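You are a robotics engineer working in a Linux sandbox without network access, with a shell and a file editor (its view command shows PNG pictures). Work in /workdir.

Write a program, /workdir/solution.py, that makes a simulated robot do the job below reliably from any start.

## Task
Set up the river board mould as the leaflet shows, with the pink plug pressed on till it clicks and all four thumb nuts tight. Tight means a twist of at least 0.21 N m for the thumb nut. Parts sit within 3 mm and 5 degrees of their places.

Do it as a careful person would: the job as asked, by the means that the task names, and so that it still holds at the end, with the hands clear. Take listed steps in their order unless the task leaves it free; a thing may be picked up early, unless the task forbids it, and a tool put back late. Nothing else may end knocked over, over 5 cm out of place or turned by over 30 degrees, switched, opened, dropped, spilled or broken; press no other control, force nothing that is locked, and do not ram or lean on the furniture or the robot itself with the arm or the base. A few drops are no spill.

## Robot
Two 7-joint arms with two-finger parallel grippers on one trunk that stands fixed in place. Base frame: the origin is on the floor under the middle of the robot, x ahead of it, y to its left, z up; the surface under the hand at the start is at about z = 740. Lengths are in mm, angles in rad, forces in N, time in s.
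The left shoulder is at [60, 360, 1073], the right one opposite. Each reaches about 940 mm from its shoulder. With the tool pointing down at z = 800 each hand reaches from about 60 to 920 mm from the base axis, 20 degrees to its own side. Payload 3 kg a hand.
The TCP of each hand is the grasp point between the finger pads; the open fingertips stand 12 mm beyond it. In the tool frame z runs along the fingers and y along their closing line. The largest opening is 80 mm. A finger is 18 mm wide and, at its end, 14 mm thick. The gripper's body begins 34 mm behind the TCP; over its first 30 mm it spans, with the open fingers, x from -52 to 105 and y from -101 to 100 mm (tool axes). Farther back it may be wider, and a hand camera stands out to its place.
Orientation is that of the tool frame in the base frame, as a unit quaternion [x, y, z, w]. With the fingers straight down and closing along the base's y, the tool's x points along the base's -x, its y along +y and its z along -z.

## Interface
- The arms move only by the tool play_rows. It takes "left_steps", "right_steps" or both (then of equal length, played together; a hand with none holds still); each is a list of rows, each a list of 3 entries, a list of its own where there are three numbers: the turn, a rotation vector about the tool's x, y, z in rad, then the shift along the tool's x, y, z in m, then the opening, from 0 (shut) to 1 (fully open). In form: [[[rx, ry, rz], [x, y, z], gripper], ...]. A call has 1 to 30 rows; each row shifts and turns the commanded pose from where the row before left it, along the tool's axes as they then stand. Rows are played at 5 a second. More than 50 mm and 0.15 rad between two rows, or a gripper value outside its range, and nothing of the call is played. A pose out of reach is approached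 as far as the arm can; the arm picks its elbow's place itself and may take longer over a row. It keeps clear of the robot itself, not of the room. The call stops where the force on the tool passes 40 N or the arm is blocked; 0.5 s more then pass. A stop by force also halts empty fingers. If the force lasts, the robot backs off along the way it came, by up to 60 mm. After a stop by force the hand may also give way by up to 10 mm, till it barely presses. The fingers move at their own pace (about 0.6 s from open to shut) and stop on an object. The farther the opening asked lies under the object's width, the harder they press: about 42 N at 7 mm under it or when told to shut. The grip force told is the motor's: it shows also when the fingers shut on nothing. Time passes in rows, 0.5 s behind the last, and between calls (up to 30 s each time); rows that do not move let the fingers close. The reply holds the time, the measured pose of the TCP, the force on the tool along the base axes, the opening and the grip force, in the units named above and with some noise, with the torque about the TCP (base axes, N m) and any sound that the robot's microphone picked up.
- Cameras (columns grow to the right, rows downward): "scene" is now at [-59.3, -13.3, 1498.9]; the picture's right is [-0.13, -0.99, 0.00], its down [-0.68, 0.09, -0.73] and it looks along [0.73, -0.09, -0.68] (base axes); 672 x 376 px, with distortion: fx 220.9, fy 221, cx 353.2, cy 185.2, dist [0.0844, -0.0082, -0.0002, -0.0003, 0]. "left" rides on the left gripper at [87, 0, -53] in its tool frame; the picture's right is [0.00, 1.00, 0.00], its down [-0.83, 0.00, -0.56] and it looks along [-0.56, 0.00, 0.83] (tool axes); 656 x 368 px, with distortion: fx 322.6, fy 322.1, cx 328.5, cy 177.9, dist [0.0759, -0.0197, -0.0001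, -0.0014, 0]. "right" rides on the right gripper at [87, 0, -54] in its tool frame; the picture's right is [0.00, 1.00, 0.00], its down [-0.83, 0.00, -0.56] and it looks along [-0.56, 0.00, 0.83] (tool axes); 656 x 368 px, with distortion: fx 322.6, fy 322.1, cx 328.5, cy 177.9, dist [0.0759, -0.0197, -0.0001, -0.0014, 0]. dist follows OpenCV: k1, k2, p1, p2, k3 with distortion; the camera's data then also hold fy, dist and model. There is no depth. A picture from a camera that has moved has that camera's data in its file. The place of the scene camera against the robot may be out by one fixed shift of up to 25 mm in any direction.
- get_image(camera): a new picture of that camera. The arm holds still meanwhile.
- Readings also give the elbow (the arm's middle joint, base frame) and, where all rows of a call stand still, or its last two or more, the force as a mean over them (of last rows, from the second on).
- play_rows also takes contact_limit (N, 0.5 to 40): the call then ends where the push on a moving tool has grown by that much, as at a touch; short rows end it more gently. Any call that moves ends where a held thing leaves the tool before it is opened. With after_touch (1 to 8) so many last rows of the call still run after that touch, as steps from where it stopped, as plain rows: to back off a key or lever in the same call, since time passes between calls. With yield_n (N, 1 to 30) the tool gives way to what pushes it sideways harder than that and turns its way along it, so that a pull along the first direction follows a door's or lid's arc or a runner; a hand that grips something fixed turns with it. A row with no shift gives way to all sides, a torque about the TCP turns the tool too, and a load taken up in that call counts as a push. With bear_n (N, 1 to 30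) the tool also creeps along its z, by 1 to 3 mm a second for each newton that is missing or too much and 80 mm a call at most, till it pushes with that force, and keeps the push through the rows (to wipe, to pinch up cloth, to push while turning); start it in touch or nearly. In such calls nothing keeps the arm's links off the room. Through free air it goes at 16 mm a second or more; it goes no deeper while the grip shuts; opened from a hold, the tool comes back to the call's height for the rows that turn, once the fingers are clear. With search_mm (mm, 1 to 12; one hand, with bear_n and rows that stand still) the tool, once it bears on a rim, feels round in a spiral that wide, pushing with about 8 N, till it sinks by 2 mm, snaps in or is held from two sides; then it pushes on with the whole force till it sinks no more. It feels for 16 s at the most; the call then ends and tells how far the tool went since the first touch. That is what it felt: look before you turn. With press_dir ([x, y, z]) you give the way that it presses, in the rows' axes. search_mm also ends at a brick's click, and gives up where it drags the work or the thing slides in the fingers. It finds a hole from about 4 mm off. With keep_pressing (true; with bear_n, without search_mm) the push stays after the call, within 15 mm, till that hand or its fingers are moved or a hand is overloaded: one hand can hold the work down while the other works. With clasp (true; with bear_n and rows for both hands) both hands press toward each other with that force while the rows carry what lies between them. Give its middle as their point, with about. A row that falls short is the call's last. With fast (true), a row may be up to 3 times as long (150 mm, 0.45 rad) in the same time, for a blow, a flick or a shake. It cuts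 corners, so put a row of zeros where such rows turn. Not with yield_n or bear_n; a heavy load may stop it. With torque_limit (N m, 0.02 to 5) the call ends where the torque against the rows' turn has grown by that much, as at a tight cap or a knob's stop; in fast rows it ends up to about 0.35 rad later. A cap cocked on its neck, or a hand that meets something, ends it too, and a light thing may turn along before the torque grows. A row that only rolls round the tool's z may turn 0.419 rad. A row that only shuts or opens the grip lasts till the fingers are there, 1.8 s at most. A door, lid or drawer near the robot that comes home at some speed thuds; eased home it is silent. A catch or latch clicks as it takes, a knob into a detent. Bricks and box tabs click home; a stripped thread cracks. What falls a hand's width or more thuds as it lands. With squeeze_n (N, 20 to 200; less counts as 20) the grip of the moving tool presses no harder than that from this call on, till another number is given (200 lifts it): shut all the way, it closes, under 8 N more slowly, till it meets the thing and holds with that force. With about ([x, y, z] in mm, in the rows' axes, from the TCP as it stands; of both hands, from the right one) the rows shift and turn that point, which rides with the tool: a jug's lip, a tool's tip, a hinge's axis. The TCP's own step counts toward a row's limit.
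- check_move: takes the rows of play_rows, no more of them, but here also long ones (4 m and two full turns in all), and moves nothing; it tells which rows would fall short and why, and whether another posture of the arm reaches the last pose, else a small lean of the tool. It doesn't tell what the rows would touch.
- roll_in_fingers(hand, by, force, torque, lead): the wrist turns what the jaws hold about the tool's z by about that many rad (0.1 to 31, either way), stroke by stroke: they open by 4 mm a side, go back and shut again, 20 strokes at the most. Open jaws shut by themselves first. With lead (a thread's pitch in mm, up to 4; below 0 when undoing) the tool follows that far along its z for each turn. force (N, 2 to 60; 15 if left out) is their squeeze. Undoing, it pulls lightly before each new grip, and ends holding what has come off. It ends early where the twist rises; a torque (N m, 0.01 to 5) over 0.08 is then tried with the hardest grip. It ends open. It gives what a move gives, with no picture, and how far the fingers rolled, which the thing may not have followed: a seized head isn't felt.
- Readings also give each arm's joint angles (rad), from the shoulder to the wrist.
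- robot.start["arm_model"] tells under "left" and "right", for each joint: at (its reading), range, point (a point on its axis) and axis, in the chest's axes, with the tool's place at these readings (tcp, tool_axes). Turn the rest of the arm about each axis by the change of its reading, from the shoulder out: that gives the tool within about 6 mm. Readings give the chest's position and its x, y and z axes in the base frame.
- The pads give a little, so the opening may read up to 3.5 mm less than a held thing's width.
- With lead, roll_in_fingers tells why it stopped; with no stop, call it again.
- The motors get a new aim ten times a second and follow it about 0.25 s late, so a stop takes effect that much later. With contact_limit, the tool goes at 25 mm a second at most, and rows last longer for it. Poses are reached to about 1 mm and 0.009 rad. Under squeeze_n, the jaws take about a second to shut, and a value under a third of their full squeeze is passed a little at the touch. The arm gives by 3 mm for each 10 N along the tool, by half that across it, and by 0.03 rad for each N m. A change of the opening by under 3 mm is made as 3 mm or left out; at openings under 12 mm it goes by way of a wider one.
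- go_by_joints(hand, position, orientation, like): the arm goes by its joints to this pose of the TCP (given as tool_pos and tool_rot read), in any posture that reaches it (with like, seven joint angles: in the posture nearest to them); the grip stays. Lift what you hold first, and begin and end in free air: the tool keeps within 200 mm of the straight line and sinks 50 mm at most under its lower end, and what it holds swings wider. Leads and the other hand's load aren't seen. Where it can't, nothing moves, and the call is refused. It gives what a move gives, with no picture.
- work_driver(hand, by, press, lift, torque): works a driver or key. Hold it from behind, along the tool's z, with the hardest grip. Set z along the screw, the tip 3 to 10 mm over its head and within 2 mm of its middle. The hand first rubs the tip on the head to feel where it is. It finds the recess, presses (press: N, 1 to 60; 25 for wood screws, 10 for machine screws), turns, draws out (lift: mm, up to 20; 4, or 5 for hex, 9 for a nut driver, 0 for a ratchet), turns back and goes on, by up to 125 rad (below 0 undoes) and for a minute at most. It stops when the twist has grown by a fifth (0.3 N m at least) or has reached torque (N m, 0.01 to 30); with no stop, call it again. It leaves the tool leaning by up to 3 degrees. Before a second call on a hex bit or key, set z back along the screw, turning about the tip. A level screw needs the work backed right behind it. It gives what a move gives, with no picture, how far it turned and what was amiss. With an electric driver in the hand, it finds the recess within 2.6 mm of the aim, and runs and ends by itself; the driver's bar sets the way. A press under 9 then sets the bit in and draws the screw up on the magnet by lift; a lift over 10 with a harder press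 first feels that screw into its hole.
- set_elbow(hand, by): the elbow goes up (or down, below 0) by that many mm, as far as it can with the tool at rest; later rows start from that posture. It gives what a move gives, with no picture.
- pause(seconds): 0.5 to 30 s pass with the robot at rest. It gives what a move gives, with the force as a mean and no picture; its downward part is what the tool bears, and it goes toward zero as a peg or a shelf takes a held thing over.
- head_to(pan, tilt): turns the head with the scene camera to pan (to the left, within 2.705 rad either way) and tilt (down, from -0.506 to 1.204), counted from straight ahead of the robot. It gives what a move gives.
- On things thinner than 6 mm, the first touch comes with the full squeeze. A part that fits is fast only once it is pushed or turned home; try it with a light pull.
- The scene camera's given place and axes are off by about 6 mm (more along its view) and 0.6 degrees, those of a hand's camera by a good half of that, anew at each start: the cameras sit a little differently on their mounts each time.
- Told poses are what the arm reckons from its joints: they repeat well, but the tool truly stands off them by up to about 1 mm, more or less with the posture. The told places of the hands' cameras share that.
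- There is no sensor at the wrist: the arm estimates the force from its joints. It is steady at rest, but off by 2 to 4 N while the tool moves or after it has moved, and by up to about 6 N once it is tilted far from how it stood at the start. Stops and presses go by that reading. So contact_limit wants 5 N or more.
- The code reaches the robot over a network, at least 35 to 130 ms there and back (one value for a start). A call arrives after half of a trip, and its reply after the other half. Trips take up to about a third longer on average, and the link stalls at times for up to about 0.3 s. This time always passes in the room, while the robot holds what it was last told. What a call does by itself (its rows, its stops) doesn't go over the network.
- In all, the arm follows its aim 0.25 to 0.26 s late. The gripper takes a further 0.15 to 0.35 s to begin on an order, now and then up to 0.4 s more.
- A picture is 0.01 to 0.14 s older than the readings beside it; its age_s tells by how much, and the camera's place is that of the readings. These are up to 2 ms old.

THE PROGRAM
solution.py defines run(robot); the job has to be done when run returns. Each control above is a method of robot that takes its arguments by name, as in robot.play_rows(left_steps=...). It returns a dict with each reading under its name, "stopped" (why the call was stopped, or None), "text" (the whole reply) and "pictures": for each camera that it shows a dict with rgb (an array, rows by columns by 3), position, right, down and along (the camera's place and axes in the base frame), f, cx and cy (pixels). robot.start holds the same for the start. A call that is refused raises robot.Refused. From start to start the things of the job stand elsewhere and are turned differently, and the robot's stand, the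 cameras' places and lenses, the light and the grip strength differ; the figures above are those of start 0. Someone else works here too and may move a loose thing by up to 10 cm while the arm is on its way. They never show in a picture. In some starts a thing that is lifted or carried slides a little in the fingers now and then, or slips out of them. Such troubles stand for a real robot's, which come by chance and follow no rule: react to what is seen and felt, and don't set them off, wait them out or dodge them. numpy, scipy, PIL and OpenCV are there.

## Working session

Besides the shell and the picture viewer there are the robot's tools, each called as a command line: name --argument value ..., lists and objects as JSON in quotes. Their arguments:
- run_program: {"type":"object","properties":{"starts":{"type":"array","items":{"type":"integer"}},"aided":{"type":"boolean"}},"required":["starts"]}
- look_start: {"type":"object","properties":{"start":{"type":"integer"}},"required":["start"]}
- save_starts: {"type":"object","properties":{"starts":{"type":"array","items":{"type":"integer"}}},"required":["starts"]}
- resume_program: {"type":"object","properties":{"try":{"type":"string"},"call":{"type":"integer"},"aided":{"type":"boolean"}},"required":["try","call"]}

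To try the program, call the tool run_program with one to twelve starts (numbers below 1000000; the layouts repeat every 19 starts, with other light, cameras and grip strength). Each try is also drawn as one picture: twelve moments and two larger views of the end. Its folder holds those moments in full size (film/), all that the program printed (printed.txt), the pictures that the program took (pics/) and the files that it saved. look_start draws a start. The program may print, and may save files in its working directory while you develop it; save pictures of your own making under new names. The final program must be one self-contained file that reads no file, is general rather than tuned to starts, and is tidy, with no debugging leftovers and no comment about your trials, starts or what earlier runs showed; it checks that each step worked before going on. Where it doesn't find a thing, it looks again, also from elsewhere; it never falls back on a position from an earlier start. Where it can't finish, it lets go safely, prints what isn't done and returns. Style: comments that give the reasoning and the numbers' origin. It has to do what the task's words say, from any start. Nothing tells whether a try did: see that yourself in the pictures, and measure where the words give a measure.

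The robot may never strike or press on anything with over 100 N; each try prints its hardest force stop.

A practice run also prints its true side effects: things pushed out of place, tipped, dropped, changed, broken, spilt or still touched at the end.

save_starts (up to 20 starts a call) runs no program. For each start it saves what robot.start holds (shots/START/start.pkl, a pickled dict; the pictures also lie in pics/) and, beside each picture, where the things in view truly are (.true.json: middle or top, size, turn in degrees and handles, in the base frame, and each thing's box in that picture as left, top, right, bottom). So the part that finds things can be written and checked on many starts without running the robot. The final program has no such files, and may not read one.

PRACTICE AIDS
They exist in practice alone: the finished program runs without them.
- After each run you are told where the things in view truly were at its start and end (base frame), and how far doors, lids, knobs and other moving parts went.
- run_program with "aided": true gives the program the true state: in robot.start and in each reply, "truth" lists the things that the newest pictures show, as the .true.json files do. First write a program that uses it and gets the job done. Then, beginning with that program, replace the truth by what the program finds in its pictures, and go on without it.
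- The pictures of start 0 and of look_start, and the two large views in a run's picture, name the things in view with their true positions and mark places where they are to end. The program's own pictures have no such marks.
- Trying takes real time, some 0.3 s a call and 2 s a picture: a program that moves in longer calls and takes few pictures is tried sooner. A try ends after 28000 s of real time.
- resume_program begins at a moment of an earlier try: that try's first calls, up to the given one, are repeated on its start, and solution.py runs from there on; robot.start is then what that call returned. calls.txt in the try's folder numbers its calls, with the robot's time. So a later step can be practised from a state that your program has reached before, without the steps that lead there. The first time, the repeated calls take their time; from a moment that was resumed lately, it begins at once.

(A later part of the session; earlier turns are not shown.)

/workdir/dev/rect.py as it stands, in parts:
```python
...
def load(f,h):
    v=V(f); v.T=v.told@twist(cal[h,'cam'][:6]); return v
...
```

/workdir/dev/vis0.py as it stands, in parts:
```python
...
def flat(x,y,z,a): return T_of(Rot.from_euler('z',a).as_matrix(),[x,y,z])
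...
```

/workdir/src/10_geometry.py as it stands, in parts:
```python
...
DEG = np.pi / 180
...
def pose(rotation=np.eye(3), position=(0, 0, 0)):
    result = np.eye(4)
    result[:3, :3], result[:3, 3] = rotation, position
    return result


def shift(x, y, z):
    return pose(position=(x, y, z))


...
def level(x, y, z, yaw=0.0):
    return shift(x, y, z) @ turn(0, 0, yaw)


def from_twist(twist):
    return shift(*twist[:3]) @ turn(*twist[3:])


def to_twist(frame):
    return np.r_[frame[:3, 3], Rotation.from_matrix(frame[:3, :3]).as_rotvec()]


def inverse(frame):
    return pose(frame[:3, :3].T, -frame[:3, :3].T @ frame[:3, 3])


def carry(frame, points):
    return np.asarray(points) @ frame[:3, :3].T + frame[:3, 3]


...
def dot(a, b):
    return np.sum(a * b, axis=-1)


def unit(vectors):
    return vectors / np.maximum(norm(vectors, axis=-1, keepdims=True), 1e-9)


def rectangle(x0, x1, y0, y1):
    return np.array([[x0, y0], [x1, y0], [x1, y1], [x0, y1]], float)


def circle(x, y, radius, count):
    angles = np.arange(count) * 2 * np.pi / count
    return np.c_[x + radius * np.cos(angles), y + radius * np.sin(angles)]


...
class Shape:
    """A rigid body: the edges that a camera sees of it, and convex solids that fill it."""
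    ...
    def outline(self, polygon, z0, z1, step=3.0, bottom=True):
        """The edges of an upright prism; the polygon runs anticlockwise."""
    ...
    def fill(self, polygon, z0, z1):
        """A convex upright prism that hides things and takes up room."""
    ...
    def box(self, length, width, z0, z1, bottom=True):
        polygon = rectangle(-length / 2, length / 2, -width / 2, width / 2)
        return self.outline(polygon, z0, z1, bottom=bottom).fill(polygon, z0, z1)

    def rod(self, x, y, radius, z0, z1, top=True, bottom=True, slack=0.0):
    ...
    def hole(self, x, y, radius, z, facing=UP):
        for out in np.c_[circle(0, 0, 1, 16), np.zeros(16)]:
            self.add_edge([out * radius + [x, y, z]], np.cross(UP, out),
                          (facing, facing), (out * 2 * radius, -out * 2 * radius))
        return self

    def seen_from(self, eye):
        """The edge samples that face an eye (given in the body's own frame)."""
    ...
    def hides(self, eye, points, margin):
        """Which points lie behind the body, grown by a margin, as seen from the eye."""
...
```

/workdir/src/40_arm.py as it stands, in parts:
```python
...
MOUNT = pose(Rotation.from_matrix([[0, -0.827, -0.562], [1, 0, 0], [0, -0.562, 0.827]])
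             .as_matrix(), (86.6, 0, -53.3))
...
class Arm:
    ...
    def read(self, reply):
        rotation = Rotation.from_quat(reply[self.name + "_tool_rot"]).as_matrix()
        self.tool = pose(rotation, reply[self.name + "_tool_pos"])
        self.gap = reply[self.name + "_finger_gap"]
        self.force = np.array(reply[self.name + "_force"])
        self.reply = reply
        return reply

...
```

```bash
cd /workdir
cat > src/30_vision.py <<'E'
# ---------------------------------------------------------------- seeing
# Things are measured by fitting their models to the edges in the hand cameras' pictures.

class View:
    """A hand camera's picture with the tool pose at which it was taken."""

    def __init__(self, arm, picture):
        self.arm, self.tool, self.fingers = arm, arm.tool, finger_shape(arm.gap, blur=1.0)
        self.focal = np.array([picture["f"], picture["fy"]])
        self.centre = np.array([picture["cx"], picture["cy"]])
        self.lens = picture["dist"]
        self.image = cv2.GaussianBlur(picture["rgb"].astype(np.float32), (0, 0), 0.7)
        self.size = np.array(self.image.shape[1::-1])
        self.nudge = np.eye(4)              # this posture's own error, where it is known

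    @property
    def camera(self):
        return self.tool @ self.nudge @ self.arm.mount

    def project(self, points):
        """Pixels of points in the base frame; far off the picture for those it cannot show."""
        local = carry(inverse(self.camera), points)
        depth = np.maximum(local[..., 2], 1.0)
        x, y = np.clip(local[..., 0] / depth, -1.5, 1.5), np.clip(local[..., 1] / depth, -1.5, 1.5)
        k1, k2, p1, p2, k3 = self.lens
        r2 = x * x + y * y
        gain = 1 + r2 * (k1 + r2 * (k2 + r2 * k3))
        bent = np.stack([x * gain + 2 * p1 * x * y + p2 * (r2 + 2 * x * x),
                         y * gain + 2 * p2 * x * y + p1 * (r2 + 2 * y * y)], axis=-1)
        return bent * self.focal + self.centre

    def contains(self, pixels, border=5):
        return np.all((pixels > border) & (pixels < self.size - border), axis=-1)

    def sample(self, pixels, image=None):
        pixels = pixels.astype(np.float32)
        return cv2.remap(self.image if image is None else image, pixels[..., 0], pixels[..., 1],
                         cv2.INTER_LINEAR, borderMode=cv2.BORDER_REPLICATE)

    def shows(self, points, thing, others):
        """Which points on a thing are not hidden by itself, the fingers or other things."""
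        eye = self.camera[:3, 3]
        into = inverse(thing.pose)
        shown = ~thing.shape.hides(carry(into, eye), carry(into, points), -0.4)
        # An edge close beside another thing's outline is as good as hidden, but one that only
        # touches that thing is not: so the others are grown and the points drawn toward the eye.
        drawn = points + 3 * unit(eye - points)
        for shape, frame in [(self.fingers, self.tool)] + [
                (other.shape, other.pose) for other in others if other is not thing]:
            into = inverse(frame)
            shown &= ~shape.hides(carry(into, eye), carry(into, drawn), 0.6)
        return shown


class Profiles:
    """The picture's edge strength across each visible edge sample of a thing."""

    STEP = 0.5                              # px between the values of a profile
    FAINT = 7.0                             # grey levels a px; the grain stays under that

    def __init__(self, view, thing, others, reach):
        eye = view.camera[:3, 3]
        edges = thing.shape.seen_from(carry(inverse(thing.pose), eye))
        edges = edges[view.contains(view.project(carry(thing.pose, edges[:, 0])))]
        points, vectors = carry(thing.pose, edges[:, 0]), edges[:, 1:6] @ thing.pose[:3, :3].T
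        pixels = view.project(points)
        tangent = unit(view.project(points + 0.1 * vectors[:, 0]) - pixels)
        normal = tangent[:, ::-1] * [1, -1]
        keep = view.shows(points, thing, others)
        for face in (1, 2):                 # the two edges of a face seen edge on run together
            width = abs(dot(view.project(points + vectors[:, face + 2]) - pixels, normal))
            keep &= (width > 3) | (width < 0.7) | (dot(vectors[:, face], eye - points) < 0)
        edges, points, pixels, tangent, normal = (
            values[keep] for values in (edges, points, pixels, tangent, normal))
        self.count, self.points, self.local = len(points), points, edges[:, 0]
        # px across the edge for a mm of shift along each base axis, and for a twist of the thing
        self.rate = np.stack([dot(view.project(points + 0.05 * axis) - pixels, normal) / 0.05
                              for axis in np.eye(3)], axis=-1)
        self.jacobian = self.twist_rate(thing.pose)
        self.slack = edges[:, 6, 0] * norm(self.rate, axis=1)
        half = int(reach / self.STEP) + 2
        self.offsets = np.arange(-half, half + 1) * self.STEP
        self.strength = np.zeros((self.count, len(self.offsets)), np.float32)
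        if self.count:
            line = pixels[:, None] + normal[:, None] * self.offsets[:, None]
            colours = sum(view.sample(line + k * tangent[:, None]) for k in (-1, 0, 1)) / 3
            self.strength[:, 1:-1] = norm(colours[:, 2:] - colours[:, :-2], axis=2)

    def twist_rate(self, frame):
        """px across each edge for a twist of the thing in the axes of a frame."""
        rate = self.rate @ frame[:3, :3]
        return np.c_[rate, np.cross(carry(inverse(frame), self.points), rate)]

    def peaks(self):
        """From 0 to 1 at each peak of the strength: a strong edge counts little more than a fair one."""
        strength = self.strength
        top = (strength >= np.roll(strength, 1, 1)) & (strength >= np.roll(strength, -1, 1))
        return top * strength ** 2 / (strength ** 2 + (1.5 * self.FAINT) ** 2)

    def nearest(self, width):
        """The offset in px of the best edge near each sample, and its weight in a fit."""
        merit = self.peaks() * np.sqrt(self.strength) * np.exp(-0.5 * (self.offsets / width) ** 2)
        rows, best = np.arange(self.count), merit[:, 2:-2].argmax(axis=1) + 2
        before, peak, after = (self.strength[rows, best + k] for k in (-1, 0, 1))
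        bend = np.minimum(before - 2 * peak + after, -1e-3)
        offset = self.offsets[best] + self.STEP * np.clip(0.5 * (before - after) / bend, -1, 1)
        variance = 0.3 ** 2 + self.slack ** 2 + (0.6 * self.FAINT / (peak + 0.1)) ** 2
        weight = (merit[rows, best] > 0) / variance / (1 + (offset / width) ** 2 / variance) ** 2
        self.found = (peak > 0.7 * self.FAINT) & (abs(offset) < 1.2 + self.slack)
        return offset, weight / 4           # neighbouring samples share their errors


def best_twist(profiles, spread):
    """The twist, within the spread, that lays the most edge samples on edges."""
    jacobian = np.vstack([p.jacobian for p in profiles]) * spread / Profiles.STEP
    peaks = np.vstack([p.peaks() for p in profiles]).astype(np.float32)
    rows, middle = np.arange(len(peaks)), peaks.shape[1] // 2
    # Samples of a kind that is rare (the ends of a long part) count for more than the many others.
    share = dot(jacobian @ np.linalg.inv(jacobian.T @ jacobian + np.eye(6)), jacobian)
    weight = np.sqrt(share) / np.sqrt(share).sum()

    def scores(trials, blur):
        kernel = np.exp(-0.5 * (np.arange(-12, 13) * Profiles.STEP / blur) ** 2)
        spreaded = np.max([np.roll(peaks, k - 12, 1) * v for k, v in enumerate(kernel)], axis=0)
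        columns = np.clip(np.rint(trials @ jacobian.T).astype(int) + middle, 0, 2 * middle)
        return spreaded[rows, columns] @ weight - 0.004 * dot(trials, trials)

    random = np.random.default_rng(0)
    trials = np.vstack([np.zeros(6), random.normal(size=(2500, 6)) * 1.2])
    for blur, keep in ((2.0, 60), (1.4, 30), (1.0, 15), (0.8, 1)):
        best = trials[np.argsort(-scores(trials, blur))[:keep]]
        scatter = np.linalg.inv(jacobian.T @ jacobian / len(rows) / (3 * blur) ** 2 + 3 * np.eye(6))
        trials = np.vstack([best, best[random.integers(keep, size=1200)]
                            + random.multivariate_normal(np.zeros(6), scatter, 1200)])
    return best[0] * spread


class Fit:
    """A thing's pose from its edges in some views, starting from a guess.

    The spread says how far off the guess may be: shifts and turns along the axes of the frame
    (the thing's own, if none is given). The support is the share of the model's edges that the
    pictures then show, and the doubt is how far off the fit may still be along these axes.
    """

    def __init__(self, thing, views, others, spread, frame=None):
        spread = np.asarray(spread, float)
        frame = thing.pose if frame is None else frame
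        others = [other for other in others if other is not thing]
        trial, held = Thing(thing.kind, thing.pose), inverse(frame) @ thing.pose
        twist, self.support, self.count, self.doubt = np.zeros(6), 0.0, 0, spread

        def measure(reach):
            trial.pose = frame @ from_twist(twist) @ held
            profiles = [p for p in (Profiles(view, trial, others, reach) for view in views)
                        if p.count]
            for p in profiles:
                p.jacobian = p.twist_rate(frame @ from_twist(twist))
            return profiles

        profiles = measure(1)
        if profiles:
            wander = max(norm(p.jacobian * spread, axis=1).max() for p in profiles)
            twist = best_twist(measure(min(3 * wander + 6, 60)), spread)
        for width in (2.0, 1.5, 1.2, 1.0):
            profiles = measure(3)
            if not profiles:
                break
            offset, weight = np.hstack([p.nearest(width) for p in profiles])
            jacobian = np.vstack([p.jacobian for p in profiles])
            covariance = np.linalg.inv(jacobian.T * weight @ jacobian + np.diag(spread ** -2))
            twist = twist + covariance @ (jacobian.T @ (weight * offset) - twist / spread ** 2)
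            found = np.hstack([p.found for p in profiles])
            sharp = np.hstack([1 / (1 + 2 * p.slack) for p in profiles])
            self.support, self.count = found @ sharp / sharp.sum(), len(found)
            self.doubt = np.sqrt(np.diag(covariance))
        self.twist, self.pose = twist, frame @ from_twist(twist) @ held


def calibrate(views, things, widths):
    """Finds how the cameras sit on the hands, together with the poses of things that lie flat.

    From differently turned views the things agree only if the mounts are right. Each view may be
    off by the arm's own error in that posture; the things share one error in height.
    """
    arms = list(dict.fromkeys(view.arm for view in views))
    blocks = arms + views + things + ["height"]
    spread = np.array([[4, 4, 4, DEG, DEG, DEG]] * len(arms)
                      + [[0.4, 0.4, 0.4, 0.08 * DEG, 0.08 * DEG, 0.08 * DEG]] * len(views)
                      + [[10, 10, 0.1, 1e-4, 1e-4, 5 * DEG]] * len(things)
                      + [[1e-3, 1e-3, 10, 1e-5, 1e-5, 1e-5]])
    state = np.zeros((len(blocks), 6))
    state[:len(arms + views)] = ([to_twist(inverse(MOUNT) @ arm.mount) for arm in arms]
                                 + [to_twist(view.nudge) for view in views])
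    first = [thing.pose for thing in things]
    for width in widths:
        matrix, vector = np.diag(spread.ravel() ** -2), -(state / spread ** 2).ravel()
        for view, thing in itertools.product(views, things):
            guess = thing.pose
            if width > 3:                   # far off as yet: let this view find the thing by itself
                thing.pose = Fit(thing, [view], things, [5, 5, 4, 1e-3, 1e-3, DEG]).pose
            p = Profiles(view, thing, things, 3)
            if p.count:
                offset, weight = p.nearest(min(width, 2))
                offset += dot(p.rate, p.points - carry(guess, p.local))
                jacobian = np.c_[-p.twist_rate(view.camera), -p.twist_rate(view.tool),
                                 p.jacobian, p.twist_rate(np.eye(4))]
                index = np.hstack([6 * blocks.index(block) + np.arange(6)
                                   for block in (view.arm, view, thing, "height")])
                matrix[np.ix_(index, index)] += jacobian.T * weight @ jacobian
                vector[index] += jacobian.T @ (weight * offset)
            thing.pose = guess
        state += np.linalg.solve(matrix, vector).reshape(-1, 6)
        for arm in arms:
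            arm.mount = MOUNT @ from_twist(state[blocks.index(arm)])
        for view in views:
            view.nudge = from_twist(state[blocks.index(view)])
        for thing, frame in zip(things, first):
            thing.pose = shift(0, 0, state[-1, 2]) @ frame @ from_twist(state[blocks.index(thing)])
E
cat > src/20_parts.py <<'E'
# ---------------------------------------------------------------- the kit
# Sizes were measured in close pictures of the parts. A part's frame lies in the middle of its
# underside, with x along it. The mould's frame lies under the middle of its base, on the mat:
# x runs from the side marked FRONT to the back, y to the left.

PLATE, WALL_TOP, BAR_TOP, STUD_TOP = 19.0, 55.0, 65.0, 81.0     # heights over the mat
STUDS = [(x, y) for y in (55, -55) for x in (-67, 67)]
PIN = (0, -90)
# The slabs' widths, every 6 mm along them.
MAPLE_WIDTHS = [37.9, 37.4, 36.4, 35.2, 33.6, 31.9, 30.4, 29.5, 29.0, 29.4, 30.1, 31.4, 32.8,
                34.0, 35.0, 35.6, 36.0, 36.1, 36.1, 36.4, 37.0, 37.9, 39.0, 40.3, 41.4, 42.2,
                42.4, 41.9, 40.9, 39.4, 37.7, 36.1, 34.7, 33.6, 33.2, 33.0, 33.0]
WALNUT_WIDTHS = [33.2, 32.4, 31.7, 31.4, 31.6, 31.8, 31.9, 31.9, 31.7, 31.3, 30.8, 30.3, 30.3,
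                 30.7, 31.7, 33.1, 34.8, 36.7, 38.6, 39.9, 40.7, 40.8, 40.5, 39.9, 39.1, 38.4,
                 38.1, 38.0, 38.2, 38.2, 38.2, 37.9, 37.1, 35.9, 34.2, 32.5, 31.0]


def base_shape():
    shape = Shape().box(160, 280, 3, PLATE)
    for x, y in STUDS:
        shape.rod(x, y, 3, PLATE, STUD_TOP - 1, top=False, bottom=False)
    return shape.rod(*PIN, 4, PLATE, PLATE + 9, top=False, bottom=False)


def long_wall_shape():
    """Its two grooves face +y."""
    near, far = 109.2, 122.8
    half = [(140, -10), (140, 10), (far, 10), (far, 4), (near, 4), (near, 10)]
    shape = Shape().outline(np.array(half + [(-x, y) for x, y in half[::-1]]), 0, 36)
    for x0, x1, y1 in (-140, 140, 4), (-140, -far, 10), (-near, near, 10), (far, 140, 10):
        shape.fill(rectangle(x0, x1, -10, y1), 0, 36)
    return shape.hole(-55, 0, 3.75, 36).hole(55, 0, 3.75, 36)


def slab_shape(widths, side):
    """Its wavy edge faces +y (side 1) or -y (side -1)."""
    x, half = np.linspace(-108, 108, len(widths)), max(widths) / 2
    wave = np.c_[x, side * (np.array(widths) - half)]
    polygon = np.vstack([[(-108, -side * half), (108, -side * half)], wave[::-1]])
    shape = Shape().outline(polygon[::side], 0, 20)
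    for i in range(0, len(x) - 1, 3):
        piece = np.array([(x[i], -side * half), (x[i + 3], -side * half), wave[i + 3], wave[i]])
        shape.fill(piece[::side], 0, 20)
    return shape


def end_wall_shape():
    """Its corners are rounded, which makes it look 0.35 mm smaller all round."""
    return Shape().outline(rectangle(-61.7, 61.7, -5.65, 5.65), 0.3, 35.8).fill(
        rectangle(-62, 62, -6, 6), 0, 36)


def press_block_shape():
    """A bridge on two feet."""
    shape = Shape().outline(rectangle(-53, 53, -12, 12), 0, 16, bottom=False)
    for x0, x1, z0 in (-53, 53, 6), (-53, -29, 0), (29, 53, 0):
        shape.fill(rectangle(x0, x1, -12, 12), z0, 16)
    return shape


def nut_shape():
    """A knurled wheel on a narrow boss."""
    shape = Shape().rod(0, 0, 13.7, 5, 16, slack=0.25).hole(0, 0, 3.1, 16)
    return shape.fill(circle(0, 0, 7, 12), 0, 5)


def finger_shape(gap, blur=0.0):
    """Both fingers in the tool frame: the tips, and the shanks that spread behind them."""
    shape = Shape()
    for side in (-1, 1):
        for half, inner, outer, z0, z1 in ((9, 0, 14, -7, 12), (10, 5, 19, -15, -7),
                                           (11, 8, 26, -34, -15)):
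            ys = sorted([side * (gap / 2 + inner - blur), side * (gap / 2 + outer + blur)])
            shape.fill(rectangle(-half - blur, half + blur, *ys), z0, z1 + blur)
    return shape


class Kind:
    def __init__(self, name, shape, period):
        self.name, self.shape = name, shape
        self.period = period                # the turn after which it looks the same; 0: any
        self.size = np.ptp(shape.corners, axis=0)


class Thing:
    def __init__(self, kind, frame):
        self.kind, self.shape, self.pose = kind, kind.shape, frame


BASE = Kind("mould base", base_shape(), 2 * np.pi)
PLUG = Kind("plug", Shape().rod(0, 0, 9, 0, 40, slack=0.2), 0)
WALNUT = Kind("walnut slab", slab_shape(WALNUT_WIDTHS, 1), 2 * np.pi)
MAPLE = Kind("maple slab", slab_shape(MAPLE_WIDTHS, -1), 2 * np.pi)
LONG_WALL = Kind("long wall", long_wall_shape(), 2 * np.pi)
END_WALL = Kind("end wall", end_wall_shape(), np.pi)
BLOCK = Kind("press block", press_block_shape(), np.pi)
BAR = Kind("clamp bar", Shape().box(164, 24, 0, 10).hole(-67, 0, 4, 10).hole(67, 0, 4, 10), np.pi)
WASHER = Kind("washer", Shape().rod(0, 0, 9, 0, 3).hole(0, 0, 3.3, 3), 0)
NUT = Kind("thumb nut", nut_shape(), 0)


E
cat > dev/off.py <<'E'
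# offline harness
import glob,json,pickle,time,sys
from PIL import Image
for f in sorted(glob.glob('/workdir/src/*.py')): exec(compile(open(f).read(),f,'exec'))
np.set_printoptions(precision=2,suppress=True,linewidth=200)
KIT=[(BASE,0,0,0,0),(PLUG,130,-70,0,0),(MAPLE,20,-249.3,0,0),(WALNUT,20,248.7,0,0)]
for s in(-1,1):
    KIT+=[(LONG_WALL,45,186*s,0,np.pi*(s>0)),(END_WALL,115,315*s,0,0),(BLOCK,-35,315*s,0,0),(BAR,90,370*s,8,0),(WASHER,55,428*s,8,0),(WASHER,120,428*s,8,0),(NUT,-38,372*s,0,0),(NUT,-15,431*s,0,0)]
def mkarms(s):
    class R: start=pickle.load(open(f'/workdir/shots/{s%19}/start.pkl','rb'))
    return {h:Arm(R,h) for h in('left','right')}
def truebase(s):
    t=[t for t in json.load(open(f'/workdir/shots/{s%19}/pics/000_scene.true.json'))['things']+json.load(open(f'/workdir/shots/{s%19}/pics/000_right.true.json'))['things'] if t['name']=='mould base'][0]
    return level(*t['centre'][:2],752,(t['yaw']+90)*DEG)
def loadrun(d,s):
    arms=mkarms(s); views=[]
    for f in sorted(glob.glob(d+'/pics/*.json')):
        h=f[:-5].split('_')[-1]
        if h=='scene' or '/000_' in f: continue
        p=json.load(open(f)); p['rgb']=np.array(Image.open(f[:-4]+'png').convert('RGB'))
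        a=arms[h]; a.tool=pose(Rotation.from_matrix(np.array([p['right'],p['down'],p['along']]).T).as_matrix(),p['position'])@inverse(MOUNT)
        views.append(View(a,p))
    return arms,views
def draw(v,things,sc=1.5,only=None):
    im=cv2.resize(np.clip(v.image,0,255).astype(np.uint8),None,fx=sc,fy=sc,interpolation=cv2.INTER_CUBIC)
    for t in (only or things):
        p=Profiles(v,t,things,3)
        if not p.count: continue
        p.nearest(1)
        for q,f in zip((v.project(p.points)+.5)*sc-.5,p.found): cv2.circle(im,tuple(np.rint(q*8).astype(int)),6,(0,255,0) if f else (255,0,0),-1,cv2.LINE_AA,3)
    return im
def save(ims,cols,name='/workdir/dev/v.png'):
    h=max(i.shape[0] for i in ims);w=max(i.shape[1] for i in ims)
    W=np.zeros((h*((len(ims)+cols-1)//cols),w*cols,3),np.uint8)
    for k,i in enumerate(ims): W[k//cols*h:k//cols*h+i.shape[0],k%cols*w:k%cols*w+i.shape[1]]=i
    Image.fromarray(W).save(name)
D6=lambda T:to_twist(T)/[1,1,1,DEG,DEG,DEG]
E
cat > dev/t1.py <<'E'
exec(open('/workdir/dev/off.py').read())
stats={}
for s in (1,2,3,4,6,8,12,15):
    arms,views=loadrun(f'/workdir/runs/007_start{s}',s); t0=time.time()
    B=truebase(s); base=Thing(BASE,B)
    calibrate(views,[base],(5,4,2,1.5)); m1=[D6(inverse(MOUNT)@a.mount) for a in arms.values()]; t1=time.time()
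    things=[base]+[Thing(k[0],base.pose@level(*k[1:])) for k in KIT[1:]]
    calibrate(views,things,(2,2,1.5,1.2,1))
    print(s,D6(inverse(B)@base.pose),round(t1-t0,1),round(time.time()-t1,1))
    for a,m in zip(arms.values(),m1): print('  ',m,D6(inverse(MOUNT)@a.mount))
    for v in views:
        def col(P,t):
            P=carry(t.pose,P); q=v.project(P); k=v.contains(q)&v.shows(P,t,things)
            return np.median(v.sample(q[k][None])[0],0) if k.sum()>3 else None
        white=col(np.array([[x,y,19] for x in range(-50,51,20) for y in range(-130,131,20)],float),base)
        mat=col(np.array([[x,y,0] for x in range(-80,171,10) for y in(-440,-400,-340,-290,-212,-160,160,212,290,340,400,440)],float),base)
        stats.setdefault('white',[]).append((s,v.arm.name,white,mat))
        for t in things[1:]:
            L,W,H=t.kind.size
            P=np.array([[x,y,H] for x in np.linspace(-L*.35,L*.35,9) for y in(-W*.15,W*.15)]) if t.kind.period else np.c_[circle(0,0,L*.33,10),np.full(10,H)]
            stats.setdefault(t.kind.name,[]).append((s,v.arm.name,col(P,t),mat))
    if s==4: save([draw(v,things,1.4) for v in [views[i] for i in(0,1,3,6)]],2)
    pickle.dump(([a.mount for a in arms.values()],[v.nudge for v in views],[t.pose for t in things]),open(f'cal{s}.pkl','wb'))
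pickle.dump(stats,open('stats.pkl','wb'))
lc=lambda c:np.array([np.log((c[0]+5)/(c[1]+5)),np.log((c[2]+5)/(c[1]+5)),np.log(c.mean()+5)])
print('mat',np.percentile([lc(m) for _,_,c,m in stats['white']],[2,50,98],axis=0).T.ravel())
for k,L in stats.items():
    A=np.array([lc(c)-lc(m) for _,_,c,m in L if c is not None and m is not None]); print(k.ljust(12),*np.percentile(A,[2,50,98],axis=0).T)
E
cd dev; python3 t1.py
```

```text
1 [ 0.94 -0.31  2.87 -0.   -0.    0.21] 2.2 5.0
   [-1.83  5.01  5.29 -0.04  0.3   0.19] [-2.07  6.35  5.1   0.23  0.35  0.25]
   [ 1.61  0.99  0.67 -0.42  0.47  0.05] [ 1.62  0.58  1.41 -0.44  0.47  0.07]
2 [ 0.32  0.02  1.67  0.   -0.    0.46] 2.2 5.2
   [-0.29 -1.11 -0.82 -0.02 -0.32  0.42] [-0.44 -0.2  -0.82  0.17 -0.27  0.46]
   [2.25 1.7  2.03 0.03 0.03 0.04] [ 2.52  1.35  2.64  0.01 -0.01  0.04]
3 [ 0.28  0.48 -0.82 -0.    0.   -0.14] 2.1 5.1
   [-0.26 -1.66 -1.31  0.28  0.03 -0.24] [-0.75 -1.13 -1.26  0.42  0.12 -0.21]
   [ 2.8  -2.73  2.05 -0.19  0.04  0.37] [ 2.91 -3.35  2.72 -0.25  0.02  0.39]
4 [ 1.03 -0.57 -1.55 -0.   -0.    0.13] 2.1 5.1
   [ 2.14 -1.69  0.98  0.02  0.22 -0.03] [ 2.12 -0.99  1.35  0.19  0.26  0.02]
   [-3.06  1.36  0.94  0.39 -0.13 -0.16] [-2.91  0.73  1.85  0.35 -0.14 -0.12]
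6 [-0.14 -0.3   1.21  0.   -0.    0.42] 2.2 5.1
   [ 0.16 -3.78 -1.76 -0.06 -0.35 -0.38] [ 0.05 -2.95 -1.54  0.12 -0.31 -0.32]
   [0.47 0.21 3.74 0.25 0.02 0.06] [ 0.61 -0.33  4.56  0.22 -0.    0.09]
8 [ 0.52  0.9   2.88 -0.    0.   -0.29] 2.1 5.2
   [-0.66  0.6   3.75 -0.22 -0.1   0.35] [-1.04  1.23  3.47 -0.09 -0.02  0.39]
   [0.6  4.22 0.06 0.2  0.06 0.31] [0.83 3.87 0.22 0.18 0.02 0.32]
12 [ 0.42 -0.45 -0.53 -0.   -0.    0.31] 2.9 6.4
   [-0.   -3.06  2.39 -0.13  0.2   0.14] [-0.36 -2.49  2.   -0.05  0.26  0.14]
   [-1.21  1.37  4.44 -0.42  0.43 -0.26] [-1.12  1.05  4.32 -0.49  0.42 -0.26]
15 [-0.83 -0.08  3.69 -0.    0.   -0.05] 2.2 5.3
   [-1.91  4.74  0.3  -0.06 -0.24  0.15] [-2.36  5.61 -0.27  0.09 -0.17  0.13]
   [ 4.98  5.58  2.61 -0.08  0.21 -0.26] [ 5.06  5.39  2.61 -0.1   0.2  -0.24]
mat [-0.1  -0.06  0.   -0.03  0.04  0.1   4.01  4.52  4.8 ]
white        [0.02 0.05 0.09] [-0.1  -0.06 -0.01] [0.53 0.86 1.33]
plug         [0.4  0.46 0.54] [0.07 0.11 0.16] [0.34 0.68 1.13]
maple slab   [0.2  0.24 0.34] [-0.53 -0.38 -0.25] [0.41 0.5  0.81]
walnut slab  [0.24 0.33 0.38] [-0.25 -0.21 -0.11] [-0.45 -0.33 -0.19]
long wall    [-0.6  -0.49 -0.38] [0.29 0.33 0.39] [-0.03  0.34  0.66]
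end wall     [-0.6  -0.54 -0.34] [0.28 0.33 0.4 ] [0.21 0.42 0.57]
press block  [0.19 0.26 0.31] [-1.91 -1.42 -1.1 ] [0.27 0.43 0.59]
clamp bar    [0.02 0.08 0.11] [-0.15 -0.08  0.02] [0.35 0.67 1.22]
washer       [0.02 0.1  0.14] [-0.19 -0.11 -0.  ] [-0.12  0.41  1.04]
thumb nut    [0.01 0.04 0.08] [-0.1  -0.04  0.  ] [-0.86 -0.55 -0.08]
```

View /workdir/dev/v.png

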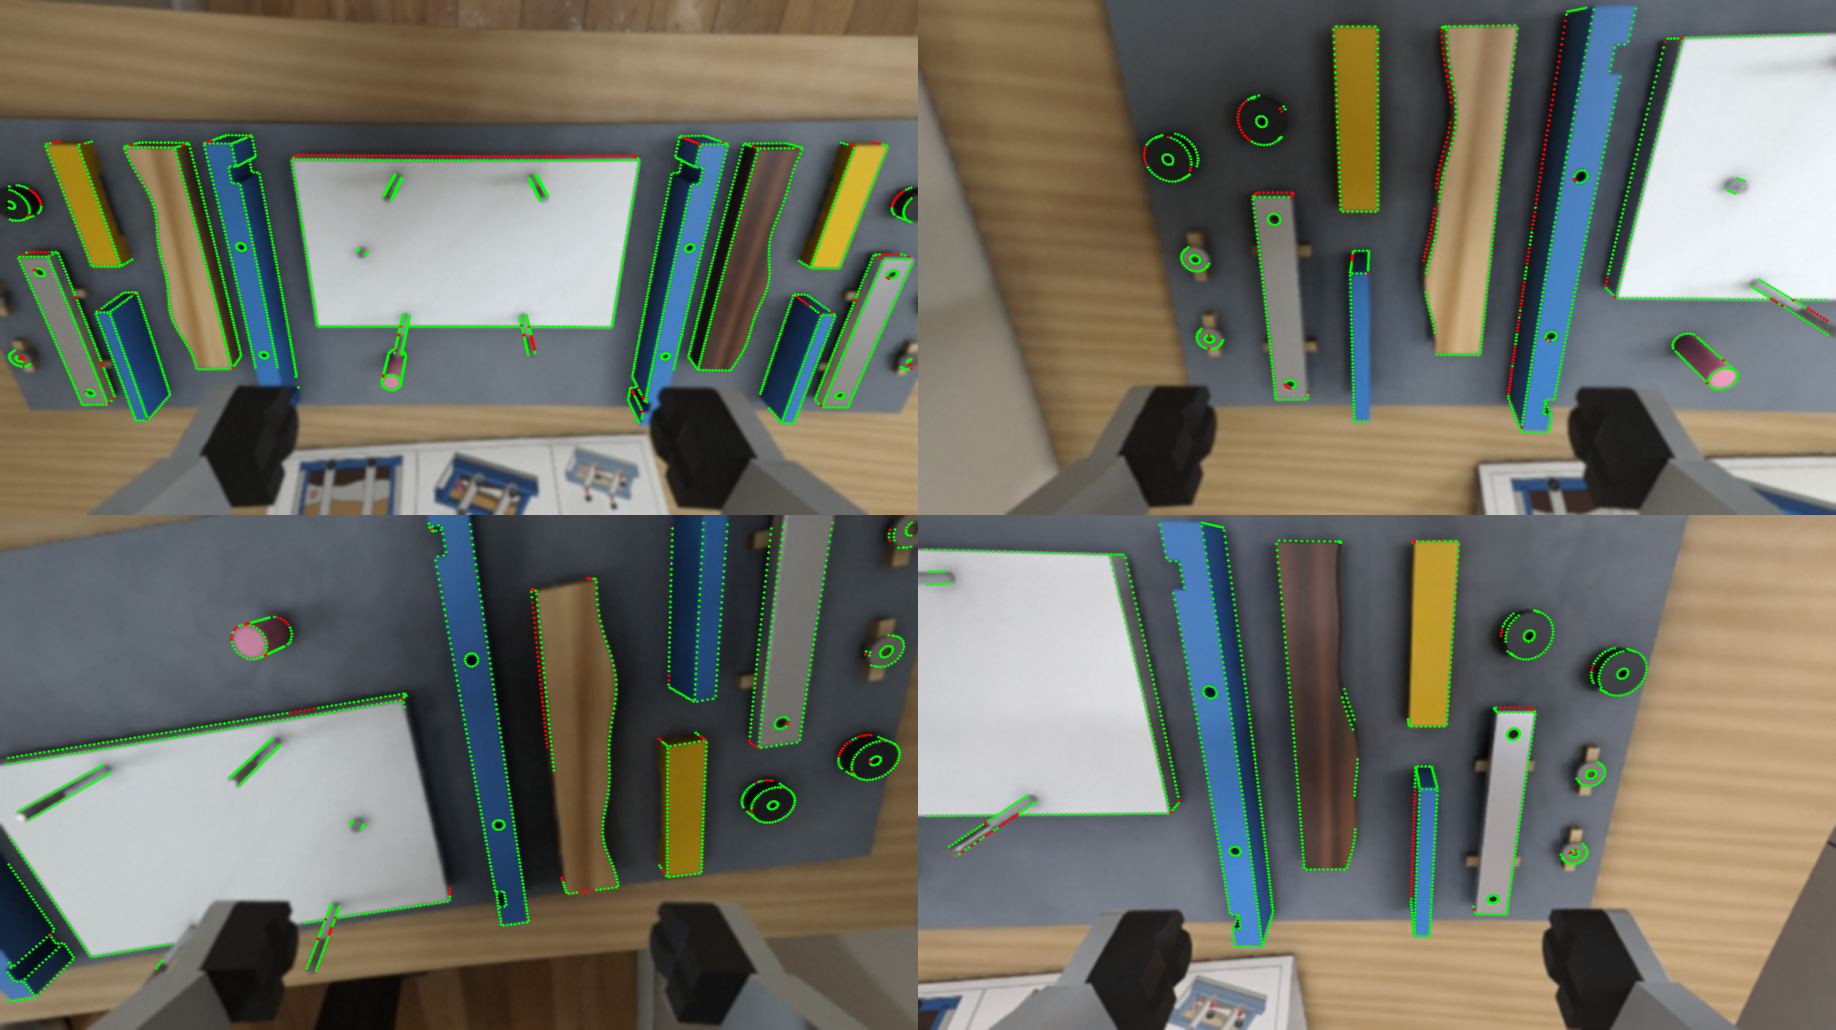

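```bash
cd /workdir; ls; ls src dev; wc -l src/*
```

```text
dev
pics
runs
shots
solution.py
src
start0
dev:
ba.pkl
ba.py
cal0.pkl
cal0.py
cal1.pkl
cal12.pkl
cal15.pkl
cal2.pkl
cal3.pkl
cal4.pkl
cal6.pkl
cal8.pkl
dims.py
e1.py
e2.py
e3.py
e4.py
e5.py
geo.py
lib0.py
m1.png
m2.png
mont.py
off.py
rect.py
rect2.py
shapes0.py
stats.pkl
t1.py
tab.py
tab.txt
v.png
v2.png
vis0.py

src:
00_head.py
10_geometry.py
20_parts.py
30_vision.py
40_arm.py
    9 src/00_head.py
  174 src/10_geometry.py
  101 src/20_parts.py
  219 src/30_vision.py
  121 src/40_arm.py
  624 total
```

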